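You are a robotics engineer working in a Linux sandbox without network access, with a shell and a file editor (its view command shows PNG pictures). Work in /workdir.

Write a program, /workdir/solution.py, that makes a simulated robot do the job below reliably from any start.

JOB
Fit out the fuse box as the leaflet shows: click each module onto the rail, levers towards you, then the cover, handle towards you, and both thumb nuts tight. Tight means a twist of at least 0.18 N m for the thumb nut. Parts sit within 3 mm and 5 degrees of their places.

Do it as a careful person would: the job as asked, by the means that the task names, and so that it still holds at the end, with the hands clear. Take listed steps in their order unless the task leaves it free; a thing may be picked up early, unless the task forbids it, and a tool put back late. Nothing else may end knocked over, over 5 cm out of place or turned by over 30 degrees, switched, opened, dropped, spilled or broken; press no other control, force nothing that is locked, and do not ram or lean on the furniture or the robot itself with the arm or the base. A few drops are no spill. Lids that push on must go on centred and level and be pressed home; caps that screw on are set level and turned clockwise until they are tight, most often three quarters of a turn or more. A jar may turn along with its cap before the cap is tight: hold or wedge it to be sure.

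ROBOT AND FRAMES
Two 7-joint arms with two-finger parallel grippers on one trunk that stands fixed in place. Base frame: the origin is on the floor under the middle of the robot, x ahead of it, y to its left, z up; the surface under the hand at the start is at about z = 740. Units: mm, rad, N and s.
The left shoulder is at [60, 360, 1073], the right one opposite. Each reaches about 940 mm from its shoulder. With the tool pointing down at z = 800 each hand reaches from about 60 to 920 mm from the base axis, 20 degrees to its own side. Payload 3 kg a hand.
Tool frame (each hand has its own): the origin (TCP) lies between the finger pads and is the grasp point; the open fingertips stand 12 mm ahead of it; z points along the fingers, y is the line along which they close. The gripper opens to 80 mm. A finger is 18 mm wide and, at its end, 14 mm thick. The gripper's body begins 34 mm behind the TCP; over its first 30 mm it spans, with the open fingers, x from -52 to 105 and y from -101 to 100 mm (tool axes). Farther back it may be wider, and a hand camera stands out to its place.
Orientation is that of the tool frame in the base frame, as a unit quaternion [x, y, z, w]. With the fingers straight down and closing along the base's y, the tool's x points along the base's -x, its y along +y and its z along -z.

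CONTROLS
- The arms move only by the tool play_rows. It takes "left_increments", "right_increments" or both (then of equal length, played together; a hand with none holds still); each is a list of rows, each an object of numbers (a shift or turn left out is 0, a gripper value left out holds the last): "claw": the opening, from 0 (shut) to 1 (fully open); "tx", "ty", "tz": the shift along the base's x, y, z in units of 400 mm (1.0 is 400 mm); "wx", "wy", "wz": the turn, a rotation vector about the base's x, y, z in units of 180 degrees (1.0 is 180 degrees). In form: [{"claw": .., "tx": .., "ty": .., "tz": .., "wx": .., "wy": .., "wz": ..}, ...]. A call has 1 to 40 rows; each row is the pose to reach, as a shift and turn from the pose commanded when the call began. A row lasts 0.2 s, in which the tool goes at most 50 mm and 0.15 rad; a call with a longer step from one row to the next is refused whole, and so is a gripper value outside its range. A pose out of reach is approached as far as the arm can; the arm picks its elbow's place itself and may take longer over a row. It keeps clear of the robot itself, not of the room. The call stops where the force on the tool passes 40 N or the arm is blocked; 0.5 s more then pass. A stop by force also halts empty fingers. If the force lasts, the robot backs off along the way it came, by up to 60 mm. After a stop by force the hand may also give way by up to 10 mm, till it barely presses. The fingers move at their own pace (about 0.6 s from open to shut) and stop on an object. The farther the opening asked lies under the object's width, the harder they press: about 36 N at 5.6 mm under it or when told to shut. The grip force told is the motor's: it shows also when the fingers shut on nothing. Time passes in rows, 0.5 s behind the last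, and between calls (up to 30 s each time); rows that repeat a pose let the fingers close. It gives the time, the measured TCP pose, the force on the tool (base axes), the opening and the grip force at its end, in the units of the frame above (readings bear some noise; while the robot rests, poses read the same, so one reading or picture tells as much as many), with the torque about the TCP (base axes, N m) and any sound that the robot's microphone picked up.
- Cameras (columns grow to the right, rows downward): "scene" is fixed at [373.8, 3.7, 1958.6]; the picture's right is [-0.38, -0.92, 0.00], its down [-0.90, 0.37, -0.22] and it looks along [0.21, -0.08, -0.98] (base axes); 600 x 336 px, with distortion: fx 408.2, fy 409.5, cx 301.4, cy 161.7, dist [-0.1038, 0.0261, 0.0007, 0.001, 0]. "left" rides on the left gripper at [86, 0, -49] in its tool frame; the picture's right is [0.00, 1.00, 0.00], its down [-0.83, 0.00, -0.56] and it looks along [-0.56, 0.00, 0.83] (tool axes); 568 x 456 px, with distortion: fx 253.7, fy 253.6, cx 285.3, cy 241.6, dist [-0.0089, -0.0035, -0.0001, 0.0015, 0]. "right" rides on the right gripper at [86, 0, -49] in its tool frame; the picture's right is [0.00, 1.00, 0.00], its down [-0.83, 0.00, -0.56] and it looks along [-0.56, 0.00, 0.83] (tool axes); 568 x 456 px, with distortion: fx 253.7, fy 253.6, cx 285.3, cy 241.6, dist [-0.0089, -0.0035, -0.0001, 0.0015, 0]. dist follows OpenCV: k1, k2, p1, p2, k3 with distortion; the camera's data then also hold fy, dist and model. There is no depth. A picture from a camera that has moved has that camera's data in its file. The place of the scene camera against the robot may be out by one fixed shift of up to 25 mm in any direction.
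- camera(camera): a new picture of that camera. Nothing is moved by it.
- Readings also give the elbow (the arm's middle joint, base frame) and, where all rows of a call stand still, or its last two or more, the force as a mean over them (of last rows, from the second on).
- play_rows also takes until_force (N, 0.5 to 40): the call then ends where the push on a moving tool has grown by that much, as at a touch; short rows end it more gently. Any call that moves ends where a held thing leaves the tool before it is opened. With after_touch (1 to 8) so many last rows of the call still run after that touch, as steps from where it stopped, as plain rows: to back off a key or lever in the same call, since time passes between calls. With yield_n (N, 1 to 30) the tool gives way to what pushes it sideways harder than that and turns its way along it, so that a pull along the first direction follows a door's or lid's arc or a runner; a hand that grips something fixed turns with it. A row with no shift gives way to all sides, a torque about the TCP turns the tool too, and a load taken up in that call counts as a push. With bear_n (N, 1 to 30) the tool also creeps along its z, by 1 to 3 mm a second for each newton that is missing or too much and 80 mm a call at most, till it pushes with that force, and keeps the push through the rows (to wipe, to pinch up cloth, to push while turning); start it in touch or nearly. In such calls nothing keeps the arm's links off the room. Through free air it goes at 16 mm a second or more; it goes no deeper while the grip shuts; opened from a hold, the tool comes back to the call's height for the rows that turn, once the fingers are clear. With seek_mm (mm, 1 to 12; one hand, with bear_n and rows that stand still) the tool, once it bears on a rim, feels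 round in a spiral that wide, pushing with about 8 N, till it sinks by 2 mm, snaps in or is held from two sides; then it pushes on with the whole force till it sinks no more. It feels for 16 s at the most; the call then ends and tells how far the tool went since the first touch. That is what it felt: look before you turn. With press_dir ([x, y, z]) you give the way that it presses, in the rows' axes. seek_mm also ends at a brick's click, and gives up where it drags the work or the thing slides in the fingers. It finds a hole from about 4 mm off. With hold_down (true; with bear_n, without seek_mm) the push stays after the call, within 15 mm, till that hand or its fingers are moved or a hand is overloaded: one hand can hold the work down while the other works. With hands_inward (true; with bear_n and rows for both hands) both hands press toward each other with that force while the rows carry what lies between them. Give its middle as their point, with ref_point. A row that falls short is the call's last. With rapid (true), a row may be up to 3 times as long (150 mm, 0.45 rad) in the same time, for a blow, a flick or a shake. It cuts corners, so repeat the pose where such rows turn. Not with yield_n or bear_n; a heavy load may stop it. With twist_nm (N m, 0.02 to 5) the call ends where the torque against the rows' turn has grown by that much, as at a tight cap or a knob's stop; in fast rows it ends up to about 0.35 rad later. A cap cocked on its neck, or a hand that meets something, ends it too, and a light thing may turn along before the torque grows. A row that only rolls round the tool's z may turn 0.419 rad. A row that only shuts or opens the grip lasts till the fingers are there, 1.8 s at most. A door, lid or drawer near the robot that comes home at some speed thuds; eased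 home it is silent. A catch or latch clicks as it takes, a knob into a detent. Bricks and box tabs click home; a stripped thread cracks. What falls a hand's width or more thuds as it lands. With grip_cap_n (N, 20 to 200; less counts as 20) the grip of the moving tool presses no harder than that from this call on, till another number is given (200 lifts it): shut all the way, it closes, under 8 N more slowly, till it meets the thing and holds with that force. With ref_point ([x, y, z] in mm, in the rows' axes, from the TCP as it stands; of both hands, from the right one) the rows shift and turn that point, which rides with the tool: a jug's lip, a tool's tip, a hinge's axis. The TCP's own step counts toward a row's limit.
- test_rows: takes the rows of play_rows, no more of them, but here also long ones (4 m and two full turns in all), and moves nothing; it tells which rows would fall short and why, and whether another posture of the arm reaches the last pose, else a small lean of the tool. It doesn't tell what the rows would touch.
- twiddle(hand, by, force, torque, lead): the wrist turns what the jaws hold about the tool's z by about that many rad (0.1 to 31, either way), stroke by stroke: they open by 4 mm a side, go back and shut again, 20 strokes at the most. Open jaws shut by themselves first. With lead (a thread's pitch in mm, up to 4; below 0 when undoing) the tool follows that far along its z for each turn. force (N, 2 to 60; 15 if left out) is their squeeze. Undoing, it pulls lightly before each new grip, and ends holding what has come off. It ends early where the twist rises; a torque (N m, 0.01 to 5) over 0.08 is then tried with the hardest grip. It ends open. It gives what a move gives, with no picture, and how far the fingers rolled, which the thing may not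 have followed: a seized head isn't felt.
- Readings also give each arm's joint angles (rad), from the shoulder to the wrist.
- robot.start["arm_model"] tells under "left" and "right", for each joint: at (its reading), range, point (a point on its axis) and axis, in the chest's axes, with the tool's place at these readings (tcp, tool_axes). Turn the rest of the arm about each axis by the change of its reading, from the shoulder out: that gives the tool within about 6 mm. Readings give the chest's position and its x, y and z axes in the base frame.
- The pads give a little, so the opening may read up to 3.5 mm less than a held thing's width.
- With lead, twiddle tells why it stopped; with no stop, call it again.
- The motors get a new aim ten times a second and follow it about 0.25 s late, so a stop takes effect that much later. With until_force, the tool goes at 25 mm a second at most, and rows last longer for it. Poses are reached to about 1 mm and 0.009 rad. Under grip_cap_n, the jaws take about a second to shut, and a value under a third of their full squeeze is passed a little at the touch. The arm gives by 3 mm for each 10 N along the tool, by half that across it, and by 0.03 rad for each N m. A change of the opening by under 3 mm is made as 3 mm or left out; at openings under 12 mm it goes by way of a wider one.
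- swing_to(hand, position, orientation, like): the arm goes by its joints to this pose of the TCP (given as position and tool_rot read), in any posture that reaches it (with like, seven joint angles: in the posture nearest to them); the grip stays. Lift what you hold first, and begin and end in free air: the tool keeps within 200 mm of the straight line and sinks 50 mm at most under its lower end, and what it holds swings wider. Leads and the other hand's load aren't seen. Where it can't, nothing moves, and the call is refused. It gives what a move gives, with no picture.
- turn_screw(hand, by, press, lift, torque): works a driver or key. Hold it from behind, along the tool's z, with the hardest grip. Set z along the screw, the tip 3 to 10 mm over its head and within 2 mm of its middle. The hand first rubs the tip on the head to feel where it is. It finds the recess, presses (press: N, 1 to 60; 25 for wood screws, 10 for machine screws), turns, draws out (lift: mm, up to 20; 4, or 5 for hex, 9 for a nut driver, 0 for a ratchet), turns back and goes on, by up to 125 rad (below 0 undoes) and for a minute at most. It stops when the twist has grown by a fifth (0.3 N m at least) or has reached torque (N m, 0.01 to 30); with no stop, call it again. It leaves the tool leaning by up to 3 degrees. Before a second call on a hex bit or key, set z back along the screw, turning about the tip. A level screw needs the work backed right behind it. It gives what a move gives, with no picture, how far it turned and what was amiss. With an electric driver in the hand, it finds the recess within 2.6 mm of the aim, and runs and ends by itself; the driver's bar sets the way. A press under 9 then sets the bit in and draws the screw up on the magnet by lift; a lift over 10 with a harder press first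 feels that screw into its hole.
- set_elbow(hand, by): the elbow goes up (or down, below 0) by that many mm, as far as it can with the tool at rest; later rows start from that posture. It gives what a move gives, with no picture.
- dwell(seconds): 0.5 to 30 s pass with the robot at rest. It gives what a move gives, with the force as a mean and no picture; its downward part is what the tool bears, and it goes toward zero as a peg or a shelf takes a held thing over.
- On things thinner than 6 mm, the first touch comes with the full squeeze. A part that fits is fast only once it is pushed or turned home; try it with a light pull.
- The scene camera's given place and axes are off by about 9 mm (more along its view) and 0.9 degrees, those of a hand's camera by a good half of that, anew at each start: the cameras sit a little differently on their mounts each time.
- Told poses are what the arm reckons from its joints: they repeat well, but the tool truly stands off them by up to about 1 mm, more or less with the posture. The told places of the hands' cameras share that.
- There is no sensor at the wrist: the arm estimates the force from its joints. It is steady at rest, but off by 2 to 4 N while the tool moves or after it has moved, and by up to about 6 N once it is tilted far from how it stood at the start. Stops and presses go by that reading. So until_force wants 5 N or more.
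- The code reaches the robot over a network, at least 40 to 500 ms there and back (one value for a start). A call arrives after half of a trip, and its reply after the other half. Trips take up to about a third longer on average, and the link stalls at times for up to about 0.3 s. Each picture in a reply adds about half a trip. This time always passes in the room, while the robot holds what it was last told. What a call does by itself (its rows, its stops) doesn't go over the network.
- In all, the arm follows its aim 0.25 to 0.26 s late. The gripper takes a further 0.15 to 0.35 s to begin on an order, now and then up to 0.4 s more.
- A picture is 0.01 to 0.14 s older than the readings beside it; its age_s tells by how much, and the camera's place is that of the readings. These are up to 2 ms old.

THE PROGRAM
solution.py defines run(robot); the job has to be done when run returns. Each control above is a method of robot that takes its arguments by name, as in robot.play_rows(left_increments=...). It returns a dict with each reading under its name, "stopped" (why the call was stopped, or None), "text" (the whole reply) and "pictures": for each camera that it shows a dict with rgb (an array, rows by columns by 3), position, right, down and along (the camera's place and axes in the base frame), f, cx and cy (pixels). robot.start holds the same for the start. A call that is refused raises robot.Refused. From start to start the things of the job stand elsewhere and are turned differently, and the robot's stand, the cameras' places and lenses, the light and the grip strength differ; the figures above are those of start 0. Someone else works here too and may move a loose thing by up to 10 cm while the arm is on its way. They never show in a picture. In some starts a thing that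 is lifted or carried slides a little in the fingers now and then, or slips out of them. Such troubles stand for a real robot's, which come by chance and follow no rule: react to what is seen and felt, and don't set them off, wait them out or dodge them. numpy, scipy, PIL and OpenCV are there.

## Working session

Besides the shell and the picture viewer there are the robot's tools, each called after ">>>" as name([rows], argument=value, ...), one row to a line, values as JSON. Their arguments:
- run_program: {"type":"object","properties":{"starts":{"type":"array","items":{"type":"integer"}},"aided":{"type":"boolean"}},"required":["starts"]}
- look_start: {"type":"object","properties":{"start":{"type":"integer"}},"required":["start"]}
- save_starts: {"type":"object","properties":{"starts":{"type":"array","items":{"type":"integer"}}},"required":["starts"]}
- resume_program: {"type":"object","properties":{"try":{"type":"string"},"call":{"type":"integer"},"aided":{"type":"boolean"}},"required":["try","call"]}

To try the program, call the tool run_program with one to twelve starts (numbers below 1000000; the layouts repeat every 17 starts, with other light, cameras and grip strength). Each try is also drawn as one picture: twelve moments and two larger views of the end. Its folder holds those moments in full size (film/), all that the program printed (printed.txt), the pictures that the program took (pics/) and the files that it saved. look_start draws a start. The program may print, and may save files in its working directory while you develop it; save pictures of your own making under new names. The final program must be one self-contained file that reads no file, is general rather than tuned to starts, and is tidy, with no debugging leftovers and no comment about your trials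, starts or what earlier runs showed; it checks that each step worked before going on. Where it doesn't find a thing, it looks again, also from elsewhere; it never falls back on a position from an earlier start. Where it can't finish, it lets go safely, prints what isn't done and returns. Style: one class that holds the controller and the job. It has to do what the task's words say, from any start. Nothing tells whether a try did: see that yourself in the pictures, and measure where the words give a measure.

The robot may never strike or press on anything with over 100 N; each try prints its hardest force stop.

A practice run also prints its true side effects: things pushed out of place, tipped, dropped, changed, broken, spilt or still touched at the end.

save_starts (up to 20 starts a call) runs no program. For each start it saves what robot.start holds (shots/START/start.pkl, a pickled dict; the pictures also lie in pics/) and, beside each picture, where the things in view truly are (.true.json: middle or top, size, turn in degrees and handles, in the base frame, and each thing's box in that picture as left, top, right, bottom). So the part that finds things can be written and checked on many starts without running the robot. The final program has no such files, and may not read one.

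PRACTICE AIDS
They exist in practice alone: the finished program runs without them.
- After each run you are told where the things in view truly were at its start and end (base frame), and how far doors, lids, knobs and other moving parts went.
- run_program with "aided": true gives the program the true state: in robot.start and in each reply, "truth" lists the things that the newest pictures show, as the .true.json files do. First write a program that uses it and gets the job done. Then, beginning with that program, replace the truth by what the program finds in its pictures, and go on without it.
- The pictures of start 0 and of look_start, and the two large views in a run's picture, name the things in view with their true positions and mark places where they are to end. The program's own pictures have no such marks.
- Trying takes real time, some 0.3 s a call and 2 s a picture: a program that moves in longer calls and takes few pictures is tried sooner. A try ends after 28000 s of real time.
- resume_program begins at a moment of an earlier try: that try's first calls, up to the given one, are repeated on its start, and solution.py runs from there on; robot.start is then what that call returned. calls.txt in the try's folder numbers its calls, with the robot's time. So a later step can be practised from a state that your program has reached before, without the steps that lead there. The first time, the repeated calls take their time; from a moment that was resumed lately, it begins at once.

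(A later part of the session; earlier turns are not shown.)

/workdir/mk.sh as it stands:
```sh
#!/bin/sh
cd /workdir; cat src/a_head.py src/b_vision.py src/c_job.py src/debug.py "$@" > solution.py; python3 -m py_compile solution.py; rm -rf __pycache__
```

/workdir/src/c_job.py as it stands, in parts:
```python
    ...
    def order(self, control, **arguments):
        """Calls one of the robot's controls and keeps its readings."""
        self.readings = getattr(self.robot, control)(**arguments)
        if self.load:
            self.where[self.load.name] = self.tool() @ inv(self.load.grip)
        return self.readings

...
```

>>> run_program(starts=[44], aided=true)

```text
start 44: the program crashed; ended at 6 s after 3 calls; force stops 0; side effects: none; picture: runs/011_start44/film.png
truly, at the start (base frame, mm): fuse box case middle [639.0, -64.0, 779.0], turned -90.0 degrees; fuse box cover middle [657.0, -465.0, 755.0], turned -136.0 degrees; red isolator middle [697.0, 176.0, 784.0], turned -90.0 degrees; grey trip switch middle [521.0, 418.0, 758.0], turned 57.0 degrees; black breaker middle [581.0, 251.0, 784.0], turned -90.0 degrees; purple breaker middle [697.0, 229.0, 784.0], turned -90.0 degrees; blue breaker middle [581.0, 167.0, 784.0], turned -90.0 degrees; orange breaker middle [581.0, 335.0, 784.0], turned -90.0 degrees; yellow breaker middle [697.0, 273.0, 784.0], turned -90.0 degrees; green breaker middle [581.0, 293.0, 784.0], turned -90.0 degrees; blank module middle [429.0, 103.0, 749.0], turned -79.0 degrees; thumb nut middle [542.0, -384.0, 748.0], turned -125.0 degrees; thumb nut middle [457.0, -273.0, 748.0], turned -132.0 degrees; breaker holder middle [639.0, 251.0, 752.0], turned -90.0 degrees
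truly, at the end (base frame, mm): fuse box case middle [639.0, -64.0, 779.0], turned -90.0 degrees; fuse box cover middle [657.0, -465.0, 755.0], turned -136.0 degrees; red isolator middle [697.0, 176.0, 784.0], turned -90.0 degrees; grey trip switch middle [521.0, 418.0, 758.0], turned 57.0 degrees; black breaker middle [581.0, 251.0, 784.0], turned -90.0 degrees; purple breaker middle [697.0, 229.0, 784.0], turned -90.0 degrees; blue breaker middle [581.0, 167.0, 784.0], turned -90.0 degrees; orange breaker middle [581.0, 335.0, 784.0], turned -90.0 degrees; yellow breaker middle [697.0, 273.0, 784.0], turned -90.0 degrees; green breaker middle [581.0, 293.0, 784.0], turned -90.0 degrees; blank module middle [429.0, 103.0, 749.0], turned -79.0 degrees; thumb nut middle [542.0, -384.0, 748.0], turned -125.0 degrees; thumb nut middle [457.0, -273.0, 748.0], turned -132.0 degrees
      > l [ 400.  560. 1050.] miss [ 0.   0.7  0.1 -0.1  0.  -0. ] F [ 2.  -0.8  0. ] w 80.1 
      > r [ 480. -520. 1000.] miss [ 0.3 -0.4 -0.1 -0.1 -0.1  0. ] F [ 0.1 -0.3  0.5] w 80.1 
Traceback (most recent call last):
  File "solution.py", line 1321, in run
    FuseBoxJob(robot).run()
    ~~~~~~~~~~~~~~~~~~~~~^^
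  File "solution.py", line 1310, in run
    self.survey(["case", *HOMES])
    ~~~~~~~~~~~^^^^^^^^^^^^^^^^^^
  File "solution.py", line 878, in survey
    views = self.tour(30 * attempt)
  File "solution.py", line 858, in tour
    views.append(self.look())
                 ~~~~~~~~~^^
  File "solution.py", line 846, in look
    view = self.view_of(self.hand, picture, self.readings)
  File "solution.py", line 524, in view_of
    tool = frame(Rotation.from_quat(readings[hand + "_tool_rot"]).as_matrix(), readings[hand + "_position"])
                                    ~~~~~~~~^^^^^^^^^^^^^^^^^^^^
KeyError: 'right_tool_rot'
```

```bash
cd /workdir; python3 - <<'E'
c=open('src/c_job.py').read()
c=c.replace("        self.readings = getattr(self.robot, control)(**arguments)\n","        self.readings = {**self.readings, **getattr(self.robot, control)(**arguments)}\n")
open('src/c_job.py','w').write(c)
E
./mk.sh; wc -l src/*
```

```text
  439 src/a_head.py
  403 src/b_vision.py
  479 src/c_job.py
   33 src/debug.py
 1354 total
```

>>> run_program(starts=[44], aided=true)

```text
start 44: the program ran to its end; ended at 590 s after 483 calls; force stops 0; side effects: none; picture: runs/012_start44/film.png
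truly, at the start (base frame, mm): fuse box case middle [639.0, -64.0, 779.0], turned -90.0 degrees; fuse box cover middle [657.0, -465.0, 755.0], turned -136.0 degrees; red isolator middle [697.0, 176.0, 784.0], turned -90.0 degrees; grey trip switch middle [521.0, 418.0, 758.0], turned 57.0 degrees; black breaker middle [581.0, 251.0, 784.0], turned -90.0 degrees; purple breaker middle [697.0, 229.0, 784.0], turned -90.0 degrees; blue breaker middle [581.0, 167.0, 784.0], turned -90.0 degrees; orange breaker middle [581.0, 335.0, 784.0], turned -90.0 degrees; yellow breaker middle [697.0, 273.0, 784.0], turned -90.0 degrees; green breaker middle [581.0, 293.0, 784.0], turned -90.0 degrees; blank module middle [429.0, 103.0, 749.0], turned -79.0 degrees; thumb nut middle [542.0, -384.0, 748.0], turned -125.0 degrees; thumb nut middle [457.0, -273.0, 748.0], turned -132.0 degrees; breaker holder middle [639.0, 251.0, 752.0], turned -90.0 degrees
truly, at the end (base frame, mm): fuse box case middle [639.0, -64.0, 779.0], turned -90.0 degrees; fuse box cover middle [657.0, -465.0, 755.0], turned -136.0 degrees; red isolator middle [390.0, 1.0, 778.0], turned -90.0 degrees; grey trip switch middle [521.0, 418.0, 758.0], turned 57.0 degrees; black breaker middle [640.0, -45.0, 797.0], turned -90.0 degrees; purple breaker middle [639.0, -63.0, 797.0], turned -90.0 degrees; blue breaker middle [639.0, -81.0, 798.0], turned -90.0 degrees; orange breaker middle [639.0, -99.0, 797.0], turned -90.0 degrees; yellow breaker middle [640.0, -117.0, 799.0], turned -90.0 degrees; green breaker middle [639.0, -136.0, 797.0], turned -90.0 degrees; blank module middle [512.0, -6.0, 749.0], turned 176.0 degrees; thumb nut middle [542.0, -384.0, 748.0], turned -125.0 degrees; thumb nut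 middle [457.0, -273.0, 748.0], turned -132.0 degrees

      > l [390.6   0.9 836. ] miss [-0.4  0.6  0.   0.3  0.2 -0.2] F [ 0.1 -0.4  1. ] w 57.6 
      > l [390.6   0.9 836. ] miss [ 0.3 -0.8  0.1 -0.1 -0.2  0.3] F [-0.6 -0.4  0.2] w 57.6 
      > l [390.6   0.9 801. ] miss [ 0.2  0.6  0.4 -0.1 -0.  -0.2] F [-0.2 -1.1 -0.5] w 57.6 {'until_force': 8}
      > l [390.6   0.9 801. ] miss [ 0.2  0.7  0.6 -0.1 -0.  -0.2] F [-0.2 -1.1 -0.5] w 57.6 
      > l [390.6   0.9 801. ] miss [ 0.  -1.1 -0.9 -0.1 -0.   0.2] F [-0.3 -0.3 -1.1] w 57.6 
      > l [390.6   0.9 801. ] miss [ 0.1  0.4  0.1 -0.1 -0.   0.2] F [-0.2 -0.7 -0.1] w 57.6 
      > l [390.6   0.9 801. ] miss [ 0.2  0.2  0.1  0.4  0.2 -0.2] F [-0.5 -1.5 -0.5] w 57.6 
      > l [390.8   1.1 801.1] miss [-0.2  0.2 -0.1  0.   0.   0. ] F [-0.4 -1.4 -0.6] w 44.7 
      > l [390.6   1.3 831. ] miss [-0.7  0.   0.2  0.   0.   0. ] F [-0.8 -0.5 -5.1] w 44.7 
      > l [389.9   1.3 920. ] miss [ 0.6 -0.1 -0.6  0.   0.   0. ] F [-0.1 -1.4 -1.7] w 44.7 
  plan red weighed 3 cpu 67
      0 left part [390.   2. 858.] [-0.  0.  1.] grip [ 0.  0. 61.] w 45 lean 0 yaw -91 posture [405.  38.   2.] cost 0.0
      242 left part [390.   0. 740.] [0. 0. 1.] grip [ 0.  0. 61.] w 45 lean 0 yaw -90 posture [406.  20.   2.] cost 0.12
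      242 left part [390.   0. 740.] [0. 0. 1.] grip [ 0.  0. 61.] w 45 lean 0 yaw -90 posture [406.  20.   2.] cost 0.12
      1 left part [639.  17. 759.] [0. 0. 1.] grip [ 0.  0. 61.] w 45 lean 0 yaw -90 posture [587.  42. -14.] cost 0.0
      > l [390.   0. 841.] miss [ 0.2 -1.   0.6  0.  -0.  -0.2] F [-0.3 -1.  -2.8] w 44.7 
  [v068] left [390.2  -1.  841.6] t 577.2 cpu 67
    grip red [np.float64(0.82)] [-0.41  0.41  0.43 -0.2   0.31 -0.29]
      > l [389.8   0.7 826.4] miss [-0.6 -0.1  0.9 -0.   0.1  0.1] F [-0.5 -0.9 -1.7] w 44.7 
      > l [389.8   0.7 826.4] miss [ 0.3  0.6 -0.1 -0.   0.1  0.1] F [-0.9 -1.2 -2.4] w 44.7 
      > l [389.8   0.7 826.4] miss [-0.2 -0.3  0.1 -0.2 -0.5  0.2] F [-1.1 -1.6 -2.3] w 44.7 
      > l [389.8   0.7 826.4] miss [-0.  -0.2 -0.3  0.1  0.2 -0.4] F [-1.1 -1.8 -2.9] w 44.7 
      > l [389.8   0.7 800.4] miss [0.2 0.2 1.  0.1 0.1 0.1] F [-3.  -1.4 -2.7] w 44.7 {'until_force': 8}
      > l [390.    0.9 801.4] miss [-0.1  0.  -0.8 -0.2  0.   0. ] F [-2.2 -1.4 -1.4] w 57.6 
      > l [390.2   1.2 845.6] miss [0.3 0.5 0.1 0.  0.  0.2] F [-2.1 -0.1 -1.7] w 57.6 
      > l [ 400.  560. 1050.] miss [-0.7  0.3 -0.8 -0.1  0.  -0. ] F [-0.8 -0.7  1. ] w 79.6 
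Not fitted: blank, grey, red, cover, first nut, second nut.
```

```bash
cd /workdir; sed -i 's/np.float64//g' runs/012_start44/printed.txt; head -150 runs/012_start44/printed.txt | tail -108 | cut -c1-200
```

```text
    found leaflet 0.81 0.41 [ 840.8 -104.2  740. ] [-0.5  -0.    0.87] 0 of 2
    found holder 0.33 0.06 [636.1 253.6 740. ] [ 0. -0.  1.] -180 of 5
    found cover 0.93 1.16 [ 657.7 -466.2  740.2] [-0.  0.  1.] -46 of 2
    found purple 0.82 0.23 [697.5 229.  746.4] [0. 0. 1.] 0 of 3
    found blue 0.88 0.33 [581.8 167.  746.8] [ 0. -0.  1.] 0 of 3
    found orange 0.83 0.26 [581.6 335.1 746.8] [0. 0. 1.] 0 of 3
    found yellow 0.95 0.32 [697.5 272.9 746.7] [0. 0. 1.] 0 of 3
    found green 0.8 0.23 [581.6 293.  746.6] [ 0. -0.  1.] 0 of 3
    found holder 0.78 0.28 [639.4 250.7 739.8] [0. 0. 1.] 0 of 2
    found black 0.9 0.2 [581.8 251.  746.7] [0. 0. 1.] 0 of 1
    found blank 0.86 0.86 [436.2  69.5 748.4] [ 0.  1. -0.] -169 of 3
    found grey 0.85 0.43 [541.3 449.5 757.5] [-0. -1.  0.] 147 of 3
    found red 0.95 0.44 [697.6 176.1 746.7] [ 0. -0.  1.] 0 of 1
    found first nut 0.78 0.36 [ 457.8 -273.8  739.9] [ 0. -0.  1.] -59 of 5
    found second nut 0.66 0.37 [ 542.1 -384.5  740. ] [-0. -0.  1.] 117 of 16
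== black 51.4
  plan black weighed 2 cpu 27
      0 left part [582. 251. 747.] [0. 0. 1.] grip [ 0.  0. 61.] w 45 lean 1 yaw -90 posture [448.  25. -32.] cost 0.15
      1 left part [640. -46. 759.] [0. 0. 1.] grip [ 0.  0. 61.] w 45 lean 0 yaw -90 posture [621.  46. -10.] cost 0.0
      > l [581.2 250.6 920. ] miss [ 0.2 -0.3  0.  -0.1 -0.   0.1] F [-0.6 -2.1 -0.3] w 58.1 
  [v015] left [581.4 250.3 920. ] t 79.5 cpu 27
    found black 0.95 -0.0 [581.6 250.5 746. ] [ 0. -0.  1.] 0 of 1
      > l [581.5 250.5 852. ] miss [ 0.2 -0.5 -0.3  0.4 -0.1  0.2] F [ 1.3  0.4 -0.1] w 58.1 
  [v016] left [581.7 250.  851.7] t 80.7 cpu 27
    found black 0.94 0.03 [581.6 250.5 746.1] [0. 0. 1.] 0 of 1
      > l [581.5 250.5 842.1] miss [ 0.3  0.9 -0.  -0.1 -0.  -0.2] F [-0.5 -1.8 -1.3] w 58.1 
      > l [581.5 250.5 842.1] miss [-0.2 -0.4 -0.  -0.1 -0.  -0.2] F [-0.6 -1.2 -1.2] w 58.1 
      > l [581.5 250.5 842.1] miss [-0.2 -0.3 -0.1 -0.2  0.1  0.3] F [-0.6 -1.5 -1.3] w 58.1 
      > l [581.5 250.5 842.1] miss [ 0.   0.8 -0.1  0.3  0.2 -0.2] F [-0.3 -2.1  0.6] w 58.1 
      > l [581.5 250.5 807.1] miss [ 0.7 -0.4  0.7 -0.1 -0.   0.3] F [ 0.  -0.1  0.7] w 58.1 {'until_force': 8}
      > l [581.5 250.5 807.1] miss [-0.1  0.1 -0.7  0.  -0.2 -0.1] F [-0.7 -1.6 -0.6] w 58.1 
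      > l [581.5 250.5 807.1] miss [-0.1  0.1  0.4 -0.  -0.3 -0.1] F [-0.7 -1.3 -0.2] w 58.1 
      > l [581.5 250.5 807.1] miss [ 0.1  0.2  0.4 -0.3  0.2  0.1] F [-0.4 -0.8 -0.8] w 58.1 
      > l [581.5 250.5 807.1] miss [-0.2 -0.3 -0.9  0.5 -0.  -0.1] F [ 0.2  0.  -1. ] w 58.1 
      > l [581.3 250.2 806.2] miss [0. 0. 0. 0. 0. 0.] F [-0.1 -0.1 -1. ] w 45.1 
      > l [581.3 250.2 836.2] miss [-0.4  0.   0.4 -0.1  0.1  0. ] F [-0.4 -1.1 -5.1] w 45.1 
      > l [580.9 250.2 920. ] miss [ 0.2 -0.2 -0.4  0.   0.  -0. ] F [-0.7 -0.5 -1.7] w 45.1 
  plan black weighed 2 cpu 27
      0 left part [581. 251. 859.] [0. 0. 1.] grip [ 0.  0. 61.] w 45 lean 0 yaw -90 posture [448.  40. -32.] cost 0.0
      1 left part [640. -46. 759.] [0. 0. 1.] grip [ 0.  0. 61.] w 45 lean 0 yaw -90 posture [621.  46. -10.] cost 0.0
      > l [639.4 -46.4 909.9] miss [ 0.   0.4  0.4 -0.1 -0.2  0.2] F [-2.3  1.  -1. ] w 45.1 
  [v017] left [639.4 -46.  910.3] t 97.1 cpu 27
    grip black [(0.87)] [ 0.82 -0.05 -0.91  0.18  1.31  0.15]
    case 0.84 [639.24 -64.15 739.77] -0.06
      > l [639.1 -45.6 908.9] miss [ 0.4 -0.   0.1 -0.1  0.3  0.1] F [-0.7 -0.2 -4. ] w 45.1 
      > l [639.1 -45.6 908.9] miss [ 0.3 -0.  -0.2  0.1 -0.1 -0. ] F [ 0.1 -0.7 -2.7] w 45.1 
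      > l [639.1 -45.6 832.9] miss [-0.4 -0.   0.3  0.1 -0.1 -0. ] F [ 0.1 -1.8 -2.1] w 45.1 {'until_force': 8}
  [v018] left [638.7 -45.6 833.2] t 102.7 cpu 28
    grip black [(0.92)] [-0.54  0.15 -0.14 -0.13 -0.82  0.  ]
    case 0.78 [639.2  -63.75 740.14] -0.02
      > l [639.1 -45.5 833.1] miss [-0.1 -0.2 -0.5 -0.3 -0.  -0.1] F [-0.1 -1.1 -1.8] w 45.1 
      > l [639.1 -45.5 833.1] miss [-0.4 -0.2  0.1  0.2  0.2 -0.1] F [ 0.7 -0.6 -1.5] w 45.1 
      > l [639.1 -45.5 833.1] miss [ 0.3  0.1  0.1 -0.3 -0.   0. ] F [ 0.9 -0.6 -0.4] w 45.1 
      > l [639.1 -45.5 833.1] miss [-0.3 -0.5 -0.6  0.5 -0.1  0. ] F [ 1.4 -0.8  0.3] w 45.1 
      > l [639.1 -45.5 828.1] miss [ 0.2  0.4  0.7 -0.5  0.  -0.1] F [-0.4 -3.6  0.3] w 45.1 
      > l [639.1 -45.5 828.1] miss [ 0.   0.3 -0.1  0.2 -0.1  0. ] F [-0.1 -3.4 -0.8] w 45.1 
      > l [639.1 -45.5 828.1] miss [ 0.   0.2 -0.1  0.2 -0.1  0. ] F [-0.1 -3.4 -0.7] w 45.1 
      > l [639.1 -45.5 828.1] miss [-0.1  0.1  0.  -0.2  0.4  0. ] F [-0.1 -2.7 -1.4] w 45.1 
      > l [639.1 -45.5 825.6] miss [ 0.  -0.5  0.8  0.1 -0.2 -0.1] F [ 0.2 -2.6  0. ] w 45.1 
      > l [639.1 -45.5 823.9] miss [ 0.2 -0.4  1.3  0.1 -0.2 -0.1] F [-0.4 -1.5  3.1] w 45.1 
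      > l [639.1 -45.5 822.7] miss [ 0.4  0.   2.1 -0.3  0.1 -0.1] F [ 0.7 -1.8  5.4] w 45.1 
      > l [639.1 -45.5 822.3] miss [ 0.7  0.1  2.5 -0.3  0.1 -0.1] F [-0.6 -1.4  9.1] w 45.1 
      > l [639.1 -45.5 822.3] miss [ 0.2 -0.5  2.   0.4 -0.2 -0.1] F [-0.7 -0.1 11.5] w 45.1 
      > l [639.1 -45.5 821.8] miss [ 0.4 -0.1  1.2 -0.  -0.1 -0.1] F [ 0.3 -0.8 14.3] w 45.1 
      > l [639.1 -45.5 820.5] miss [ 0.3 -0.2  1.9 -0.1 -0.  -0.1] F [-0.4 -0.5 17.4] w 45.1 
      > l [639.1 -45.5 819.9] miss [ 0.4 -0.6 -1.1 -0.1 -0.  -0.1] F [ 1.9 -2.6 15.7] w 45.1  heard: snap
      > l [639.5 -46.1 826.5] miss [-0.1  0.3 -7.7 -0.2 -0.1  0.1] F [ 6.6 -5.6  2.3] w 45.1 
    pressed -0.29 rose 0.0
      > l [639.4 -45.8 818.8] miss [ 0.   0.   0.1  0.  -0.  -0.2] F [ 0.8 -1.3 -0.3] w 58.1 
      > l [639.3 -45.2 863.9] miss [-2.8  1.6 -2.9  0.4  0.2  0.5] F [-1.8 -1.3 -1.1] w 58.1 
  [v019] left [636.5 -43.6 861. ] t 121.2 cpu 28
    case 0.78 [639.31 -63.99 740.04] -0.04
    seated black 0.94 [ 0.26  1.49 -0.72  1.88  0.11 -0.2 ]
== purple 121.2
  plan purple weighed 6 cpu 29
      0 left part [698. 229. 746.] [0. 0. 1.] grip [ 0. -3. 61.] w 45 lean 0 yaw -90 posture [566.  38. -33.] cost 0.21
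      1 left part [639. -64. 759.] [-0. -0.  1.] grip [ 0. -3. 61.] w 45 lean 0 yaw -90 posture [633.  48.  -9.] cost 0.31
      > l [697.3 225.9 920. ] miss [ 1.  -0.7  0.3  0.   0.1  0.2] F [-0.3 -1.7  0.6] w 58.1 
  [v020] left [698.3 225.2 920.3] t 126.0 cpu 29
    found purple 0.95 0.23 [697.6 228.8 746.4] [ 0. -0.  1.] 0 of 1
      > l [697.6 225.9 852.4] miss [-0.5 -0.2 -0.5  0.1 -0.1 -0.2] F [-1.1 -0.7 -1. ] w 58.1 
  [v021] left [697.1 225.7 851.9] t 127.1 cpu 29
    found purple 0.91 0.24 [697.3 228.5 746.4] [0. 0. 1.] 0 of 1
      > l [697.2 225.5 842.4] miss [ 0.3  0.3  0.2 -0.1  0.3  0. ] F [-0.6 -1.3 -1.3] w 58.1 
      > l [697.2 225.5 842.4] miss [-0.7 -0.3 -0.   0.1 -0.2  0. ] F [-0.7 -1.2 -1.3] w 58.1 
      > l [697.2 225.5 842.4] miss [ 0.1  0.3  0.1 -0.2  0.2  0. ] F [-0.6 -1.  -1.1] w 58.1 
      > l [697.2 225.5 842.4] miss [ 0.6 -0.5  0.2  0.1 -0.2  0. ] F [-0.7 -0.9 -0.4] w 58.1 
      > l [697.2 225.5 807.4] miss [-0.  -0.1 -0.4 -0.1  0.3  0. ] F [-0.5 -0.3 -1.9] w 58.1 {'until_force': 8}
      > l [697.2 225.5 807.4] miss [-0.4  0.4  0.6  0.1 -0.2  0. ] F [-0.3 -1.  -2.2] w 58.1 
      > l [697.2 225.5 807.4] miss [ 0.4 -0.6 -0.5  0.1 -0.2  0. ] F [-1.4 -0.2 -2. ] w 58.1 
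      > l [697.2 225.5 807.4] miss [-0.1  0.2 -0.5 -0.1  0.3  0. ] F [-0.5  0.9 -1.6] w 58.1 
      > l [697.2 225.5 807.4] miss [-0.1 -0.   0.6 -0.1  0.3  0. ] F [ 0.   1.2 -1.8] w 58.1 
      > l [697.1 225.5 808. ] miss [ 0.1  0.1  0.   0.2 -0.3 -0. ] F [ 0.5  0.8 -1.3] w 44.4 
      > l [697.2 225.6 838. ] miss [0.1 0.1 0.2 0.1 0.1 0. ] F [-1.  -0.9 -1. ] w 44.4 
      > l [697.3 225.7 920. ] miss [-0.7  0.1 -0.4  0.   0.   0. ] F [-0.1 -1.2 -3.9] w 44.4 
  plan purple weighed 2 cpu 30
      0 left part [697. 229. 859.] [0. 0. 1.] grip [ 0. -3. 61.] w 45 lean 0 yaw -90 posture [565.  49. -33.] cost 0.0
      1 left part [639. -64. 759.] [-0. -0.  1.] grip [ 0. -3. 61.] w 45 lean 0 yaw -90 posture [633.  48.  -9.] cost 0.31
      > l [639.3 -69.5 910. ] miss [ 0.4  0.1  0.5 -0.2 -0.1 -0. ] F [ 1.  -2.2 -2.9] w 44.4 
  [v022] left [639.7 -69.4 910.5] t 144.3 cpu 30
    grip purple [(0.91)] [-0.49  0.11  1.16  0.09  0.87  0.18]
    case 0.82 [639.44 -63.76 740.21] -0.08
      > l [639.2 -67.8 911.4] miss [-0.   0.2 -0.7 -0.   0.   0.3] F [ 1.1 -1.8 -3.2] w 44.4 
      > l [639.2 -67.8 911.4] miss [ 0.2  0.2  0.5 -0.   0.  -0.3] F [ 0.7 -1.9 -3.7] w 44.4 
      > l [639.2 -67.8 911.4] miss [-0.7 -0.5 -0.1 -0.1  0.1 -0.3] F [ 1.2 -1.6 -3.9] w 44.4 
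      > l [639.2 -67.8 911.4] miss [ 0.2  0.  -0.1 -0.1  0.1  0.2] F [ 0.8 -1.6 -3.3] w 44.4 
      > l [639.2 -67.8 835.4] miss [ 0.2 -0.4  0.1  0.2 -0.2  0.2] F [-1.  -1.3 -2.6] w 44.4 {'until_force': 8}
  [v023] left [639.4 -68.2 835.5] t 151.7 cpu 31
```

```bash
cd /workdir; grep -v '^      > ' runs/012_start44/printed.txt | sed 's/np.float64//g' | cut -c1-170 | awk '/== purple/{f=1} f' | grep -v 'part \[' | head -130
```

```text
== purple 121.2
  plan purple weighed 6 cpu 29
  [v020] left [698.3 225.2 920.3] t 126.0 cpu 29
    found purple 0.95 0.23 [697.6 228.8 746.4] [ 0. -0.  1.] 0 of 1
  [v021] left [697.1 225.7 851.9] t 127.1 cpu 29
    found purple 0.91 0.24 [697.3 228.5 746.4] [0. 0. 1.] 0 of 1
  plan purple weighed 2 cpu 30
  [v022] left [639.7 -69.4 910.5] t 144.3 cpu 30
    grip purple [(0.91)] [-0.49  0.11  1.16  0.09  0.87  0.18]
    case 0.82 [639.44 -63.76 740.21] -0.08
  [v023] left [639.4 -68.2 835.5] t 151.7 cpu 31
    grip purple [(0.85)] [ 2.07 -0.17 -0.22  0.06  2.04 -0.01]
    case 0.77 [639.13 -64.04 740.41] -0.06
    pressed -1.29 rose 0.1
  [v024] left [635.6 -60.7 859.5] t 172.2 cpu 31
    case 0.77 [639.54 -64.   739.96] -0.07
    seated purple 0.78 [-0.11 -1.58 -1.73  0.08  0.07 -0.1 ]
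== blue 172.2
  plan blue weighed 12 cpu 32
  [v025] left [581.1 163.5 920.1] t 176.7 cpu 33
    found blue 0.96 0.34 [581.6 166.5 745.6] [0. 0. 1.] 0 of 1
  [v026] left [581.4 163.9 851.6] t 177.8 cpu 33
    found blue 0.82 0.32 [581.8 165.9 745.2] [0. 0. 1.] 0 of 1
  plan blue weighed 2 cpu 33
  [v027] left [639.8 -87.9 909.6] t 194.8 cpu 33
    grip blue [(0.89)] [-0.03 -0.25 -0.59  0.43  0.28 -0.04]
    case 0.82 [639.22 -64.1  739.92] -0.04
  [v028] left [639.2 -86.6 833.4] t 202.6 cpu 34
    grip blue [(0.82)] [ 2.76 -0.14 -0.16 -0.02  3.12  0.04]
    case 0.72 [638.9  -64.3  740.22] -0.04
  [v029] left [638.8 -87.9 833.3] t 206.2 cpu 34
    grip blue [(0.85)] [-0.09 -0.03 -0.04  0.06 -0.11  0.01]
    case 0.71 [639.27 -64.48 739.93] -0.04
    pressed 1.04 rose 0.0
  [v030] left [636.2 -83.1 862.5] t 223.7 cpu 34
    case 0.73 [639.24 -64.38 740.18] -0.03
    seated blue 0.78 [ 0.11 -0.28 -1.06 -0.44 -0.09 -0.5 ]
== orange 223.7
  plan orange weighed 6 cpu 35
  [v031] left [581.6 332.5 920.4] t 228.7 cpu 36
    found orange 0.95 0.39 [581.5 335.1 746.3] [ 0. -0.  1.] 0 of 1
  [v032] left [581.2 332.  853.3] t 229.8 cpu 36
    found orange 0.79 0.35 [581.6 334.8 746.2] [0. 0. 1.] 0 of 1
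  plan orange weighed 2 cpu 36
  [v033] left [ 639.3 -106.1  910.4] t 247.5 cpu 36
    grip orange [(0.92)] [ 0.85 -0.34 -1.02  0.43  1.33 -0.18]
    case 0.76 [639.29 -64.36 739.75] -0.04
  [v034] left [ 638.7 -105.6  832.3] t 254.6 cpu 37
    grip orange [(0.81)] [ 1.24  0.   -0.1  -0.06  1.28  0.03]
    case 0.68 [638.97 -64.42 739.94] 0.01
    pressed 0.03 rose 0.0
  [v035] left [ 635.3 -102.4  861.6] t 272.1 cpu 37
    case 0.69 [639.4  -64.49 740.27] 0.01
    seated orange 0.78 [ 0.3  -0.86 -1.57 -0.12 -0.59 -0.17]
== yellow 272.1
  plan yellow weighed 6 cpu 38
  [v036] left [698.1 269.6 920.3] t 276.4 cpu 38
    found yellow 0.95 0.33 [697.6 272.8 746.4] [ 0. -0.  1.] -1 of 1
  [v037] left [697.  269.5 852.9] t 277.6 cpu 38
    found yellow 0.76 0.32 [697.4 272.6 746.6] [0. 0. 1.] -1 of 1
  plan yellow weighed 2 cpu 39
  [v038] left [ 639.5 -125.2  909.5] t 291.7 cpu 39
    grip yellow [(0.9)] [-0.52  0.14  0.57  0.06  0.35 -0.22]
    case 0.75 [639.27 -64.33 739.81] -0.03
  [v039] left [ 639.3 -122.3  834.1] t 298.7 cpu 39
    grip yellow [(0.85)] [ 2.86 -0.19 -0.28  0.13  2.76 -0.11]
    case 0.71 [639.37 -64.19 740.06] 0.03
  [v040] left [ 638.8 -122.5  834.9] t 302.1 cpu 39
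    grip yellow [(0.62), (0.65), (0.25), (0.65)] [ 0.75  0.    0.08  0.03  0.79 -0.04]
    case 0.71 [639.22 -63.98 740.22] 0.05
    pressed 1.18 rose 0.0
  [v041] left [ 639.8 -118.1  865.7] t 318.7 cpu 40
    case 0.72 [639.46 -64.62 740.04] -0.04
    seated yellow 0.85 [ 0.29 -0.83 -0.36  0.1   0.01  0.22]
== green 318.7
  plan green weighed 6 cpu 40
  [v042] left [580.4 290.2 920.5] t 323.4 cpu 40
    found green 0.96 0.29 [581.5 292.7 746.3] [ 0. -0.  1.] 0 of 1
  [v043] left [581.6 289.8 852.8] t 324.6 cpu 41
    found green 0.94 0.28 [581.3 292.8 746.1] [0. 0. 1.] 0 of 1
  plan green weighed 2 cpu 41
  [v044] left [ 639.2 -142.6  910.3] t 340.7 cpu 41
    grip green [(0.92)] [-1.16  0.24  0.39 -0.06  0.53  0.06]
    case 0.7 [639.3  -63.97 739.93] -0.01
  [v045] left [ 638.9 -139.9  911.2] t 341.7 cpu 41
    grip green [(0.94)] [-0.07  0.1  -0.07 -0.06 -0.15  0.01]
    case 0.73 [639.35 -64.09 740.01] -0.03
  [v046] left [ 638.9 -139.8  834.6] t 348.8 cpu 42
    grip green [(0.84)] [ 2.76 -0.22 -0.31  0.16  2.78 -0.01]
    case 0.72 [639.22 -64.3  740.32] 0.05
  [v047] left [ 638.9 -140.3  834.7] t 352.3 cpu 42
    grip green [(0.76)] [-0.08 -0.11  0.27  0.03  0.31  0.02]
    case 0.76 [638.92 -64.32 740.17] 0.05
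    pressed -0.77 rose 0.1
  [v048] left [ 634.3 -133.4  857.1] t 373.3 cpu 42
    case 0.61 [639.25 -64.44 740.06] -0.01
    seated green 0.85 [ 0.73 -0.16 -1.    0.18 -0.47  0.13]
== blank 373.3
  plan blank weighed 69 cpu 44
  [v049] left [422.5 138.6 920.4] t 378.1 cpu 44
    found blank 0.79 0.75 [436.2  69.7 748.5] [ 0.  1. -0.] -169 of 1
  [v050] left [421.7 138.2 799.6] t 379.7 cpu 44
    found blank 0.8 0.5 [436.2  68.8 748.5] [-0.  1.  0.] -169 of 1
  plan blank weighed 15 cpu 45
  [v051] left [472.   -1.  840.1] t 400.6 cpu 45
    grip blank [(0.65), (0.0), (0.58), (0.58)] [-7.65  0.    1.51 -0.03 -2.25  0.03]
  plan blank weighed 15 cpu 46
  [v052] left [469.7   0.3 847.8] t 408.3 cpu 46
    grip blank [(0.46), (0.53), (0.56), (0.54)] [-10.05   0.19   5.7   -0.15  -6.63   0.16]
  plan blank weighed 195 cpu 49
  [v053] left [420.4 -89.6 812.5] t 416.9 cpu 49
    grip blank [(0.46), (0.6), (0.55), (0.58)] [-2.72 -0.    1.05  0.01  4.06  0.  ]
  plan blank weighed 31 cpu 50
  [v054] left [416.8 -94.6 921.1] t 427.9 cpu 50
    found blank 0.71 0.71 [ 379.5 -129.5  748.5] [ 0.  1. -0.] 135 of 4
  plan blank weighed 31 cpu 51
  [v055] left [429.1 -80.  919.2] t 430.4 cpu 51
    found blank 0.61 0.67 [ 379.6 -129.6  748.5] [ 0.  1. -0.] 135 of 6
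  [v056] left [428.9 -80.  801.1] t 432.0 cpu 51
    found blank 0.78 0.42 [ 378.5 -130.2  748.5] [ 0.  1. -0.] 135 of 1
  plan blank weighed 15 cpu 52
  [v057] left [471.9   0.3 840.3] t 452.3 cpu 52
    grip blank [(0.65), (0.62), (0.56), (0.57)] [-7.07  0.    2.75  0.09 -1.8   0.  ]
  plan blank weighed 15 cpu 53
  [v058] left [469.3  -0.4 848.1] t 460.0 cpu 53
    grip blank [(0.58), (0.59), (0.36), (0.22)] [-4.97  0.    3.79 -0.16 -1.42  0.1 ]
  plan blank weighed 12 cpu 54
  [v059] right [482.7   0.4 920.4] t 483.6 cpu 54
    found blank 0.92 0.72 [478.7  -4.3 748.5] [0. 1. 0.] 85 of 4
  plan red weighed 4 cpu 57
```

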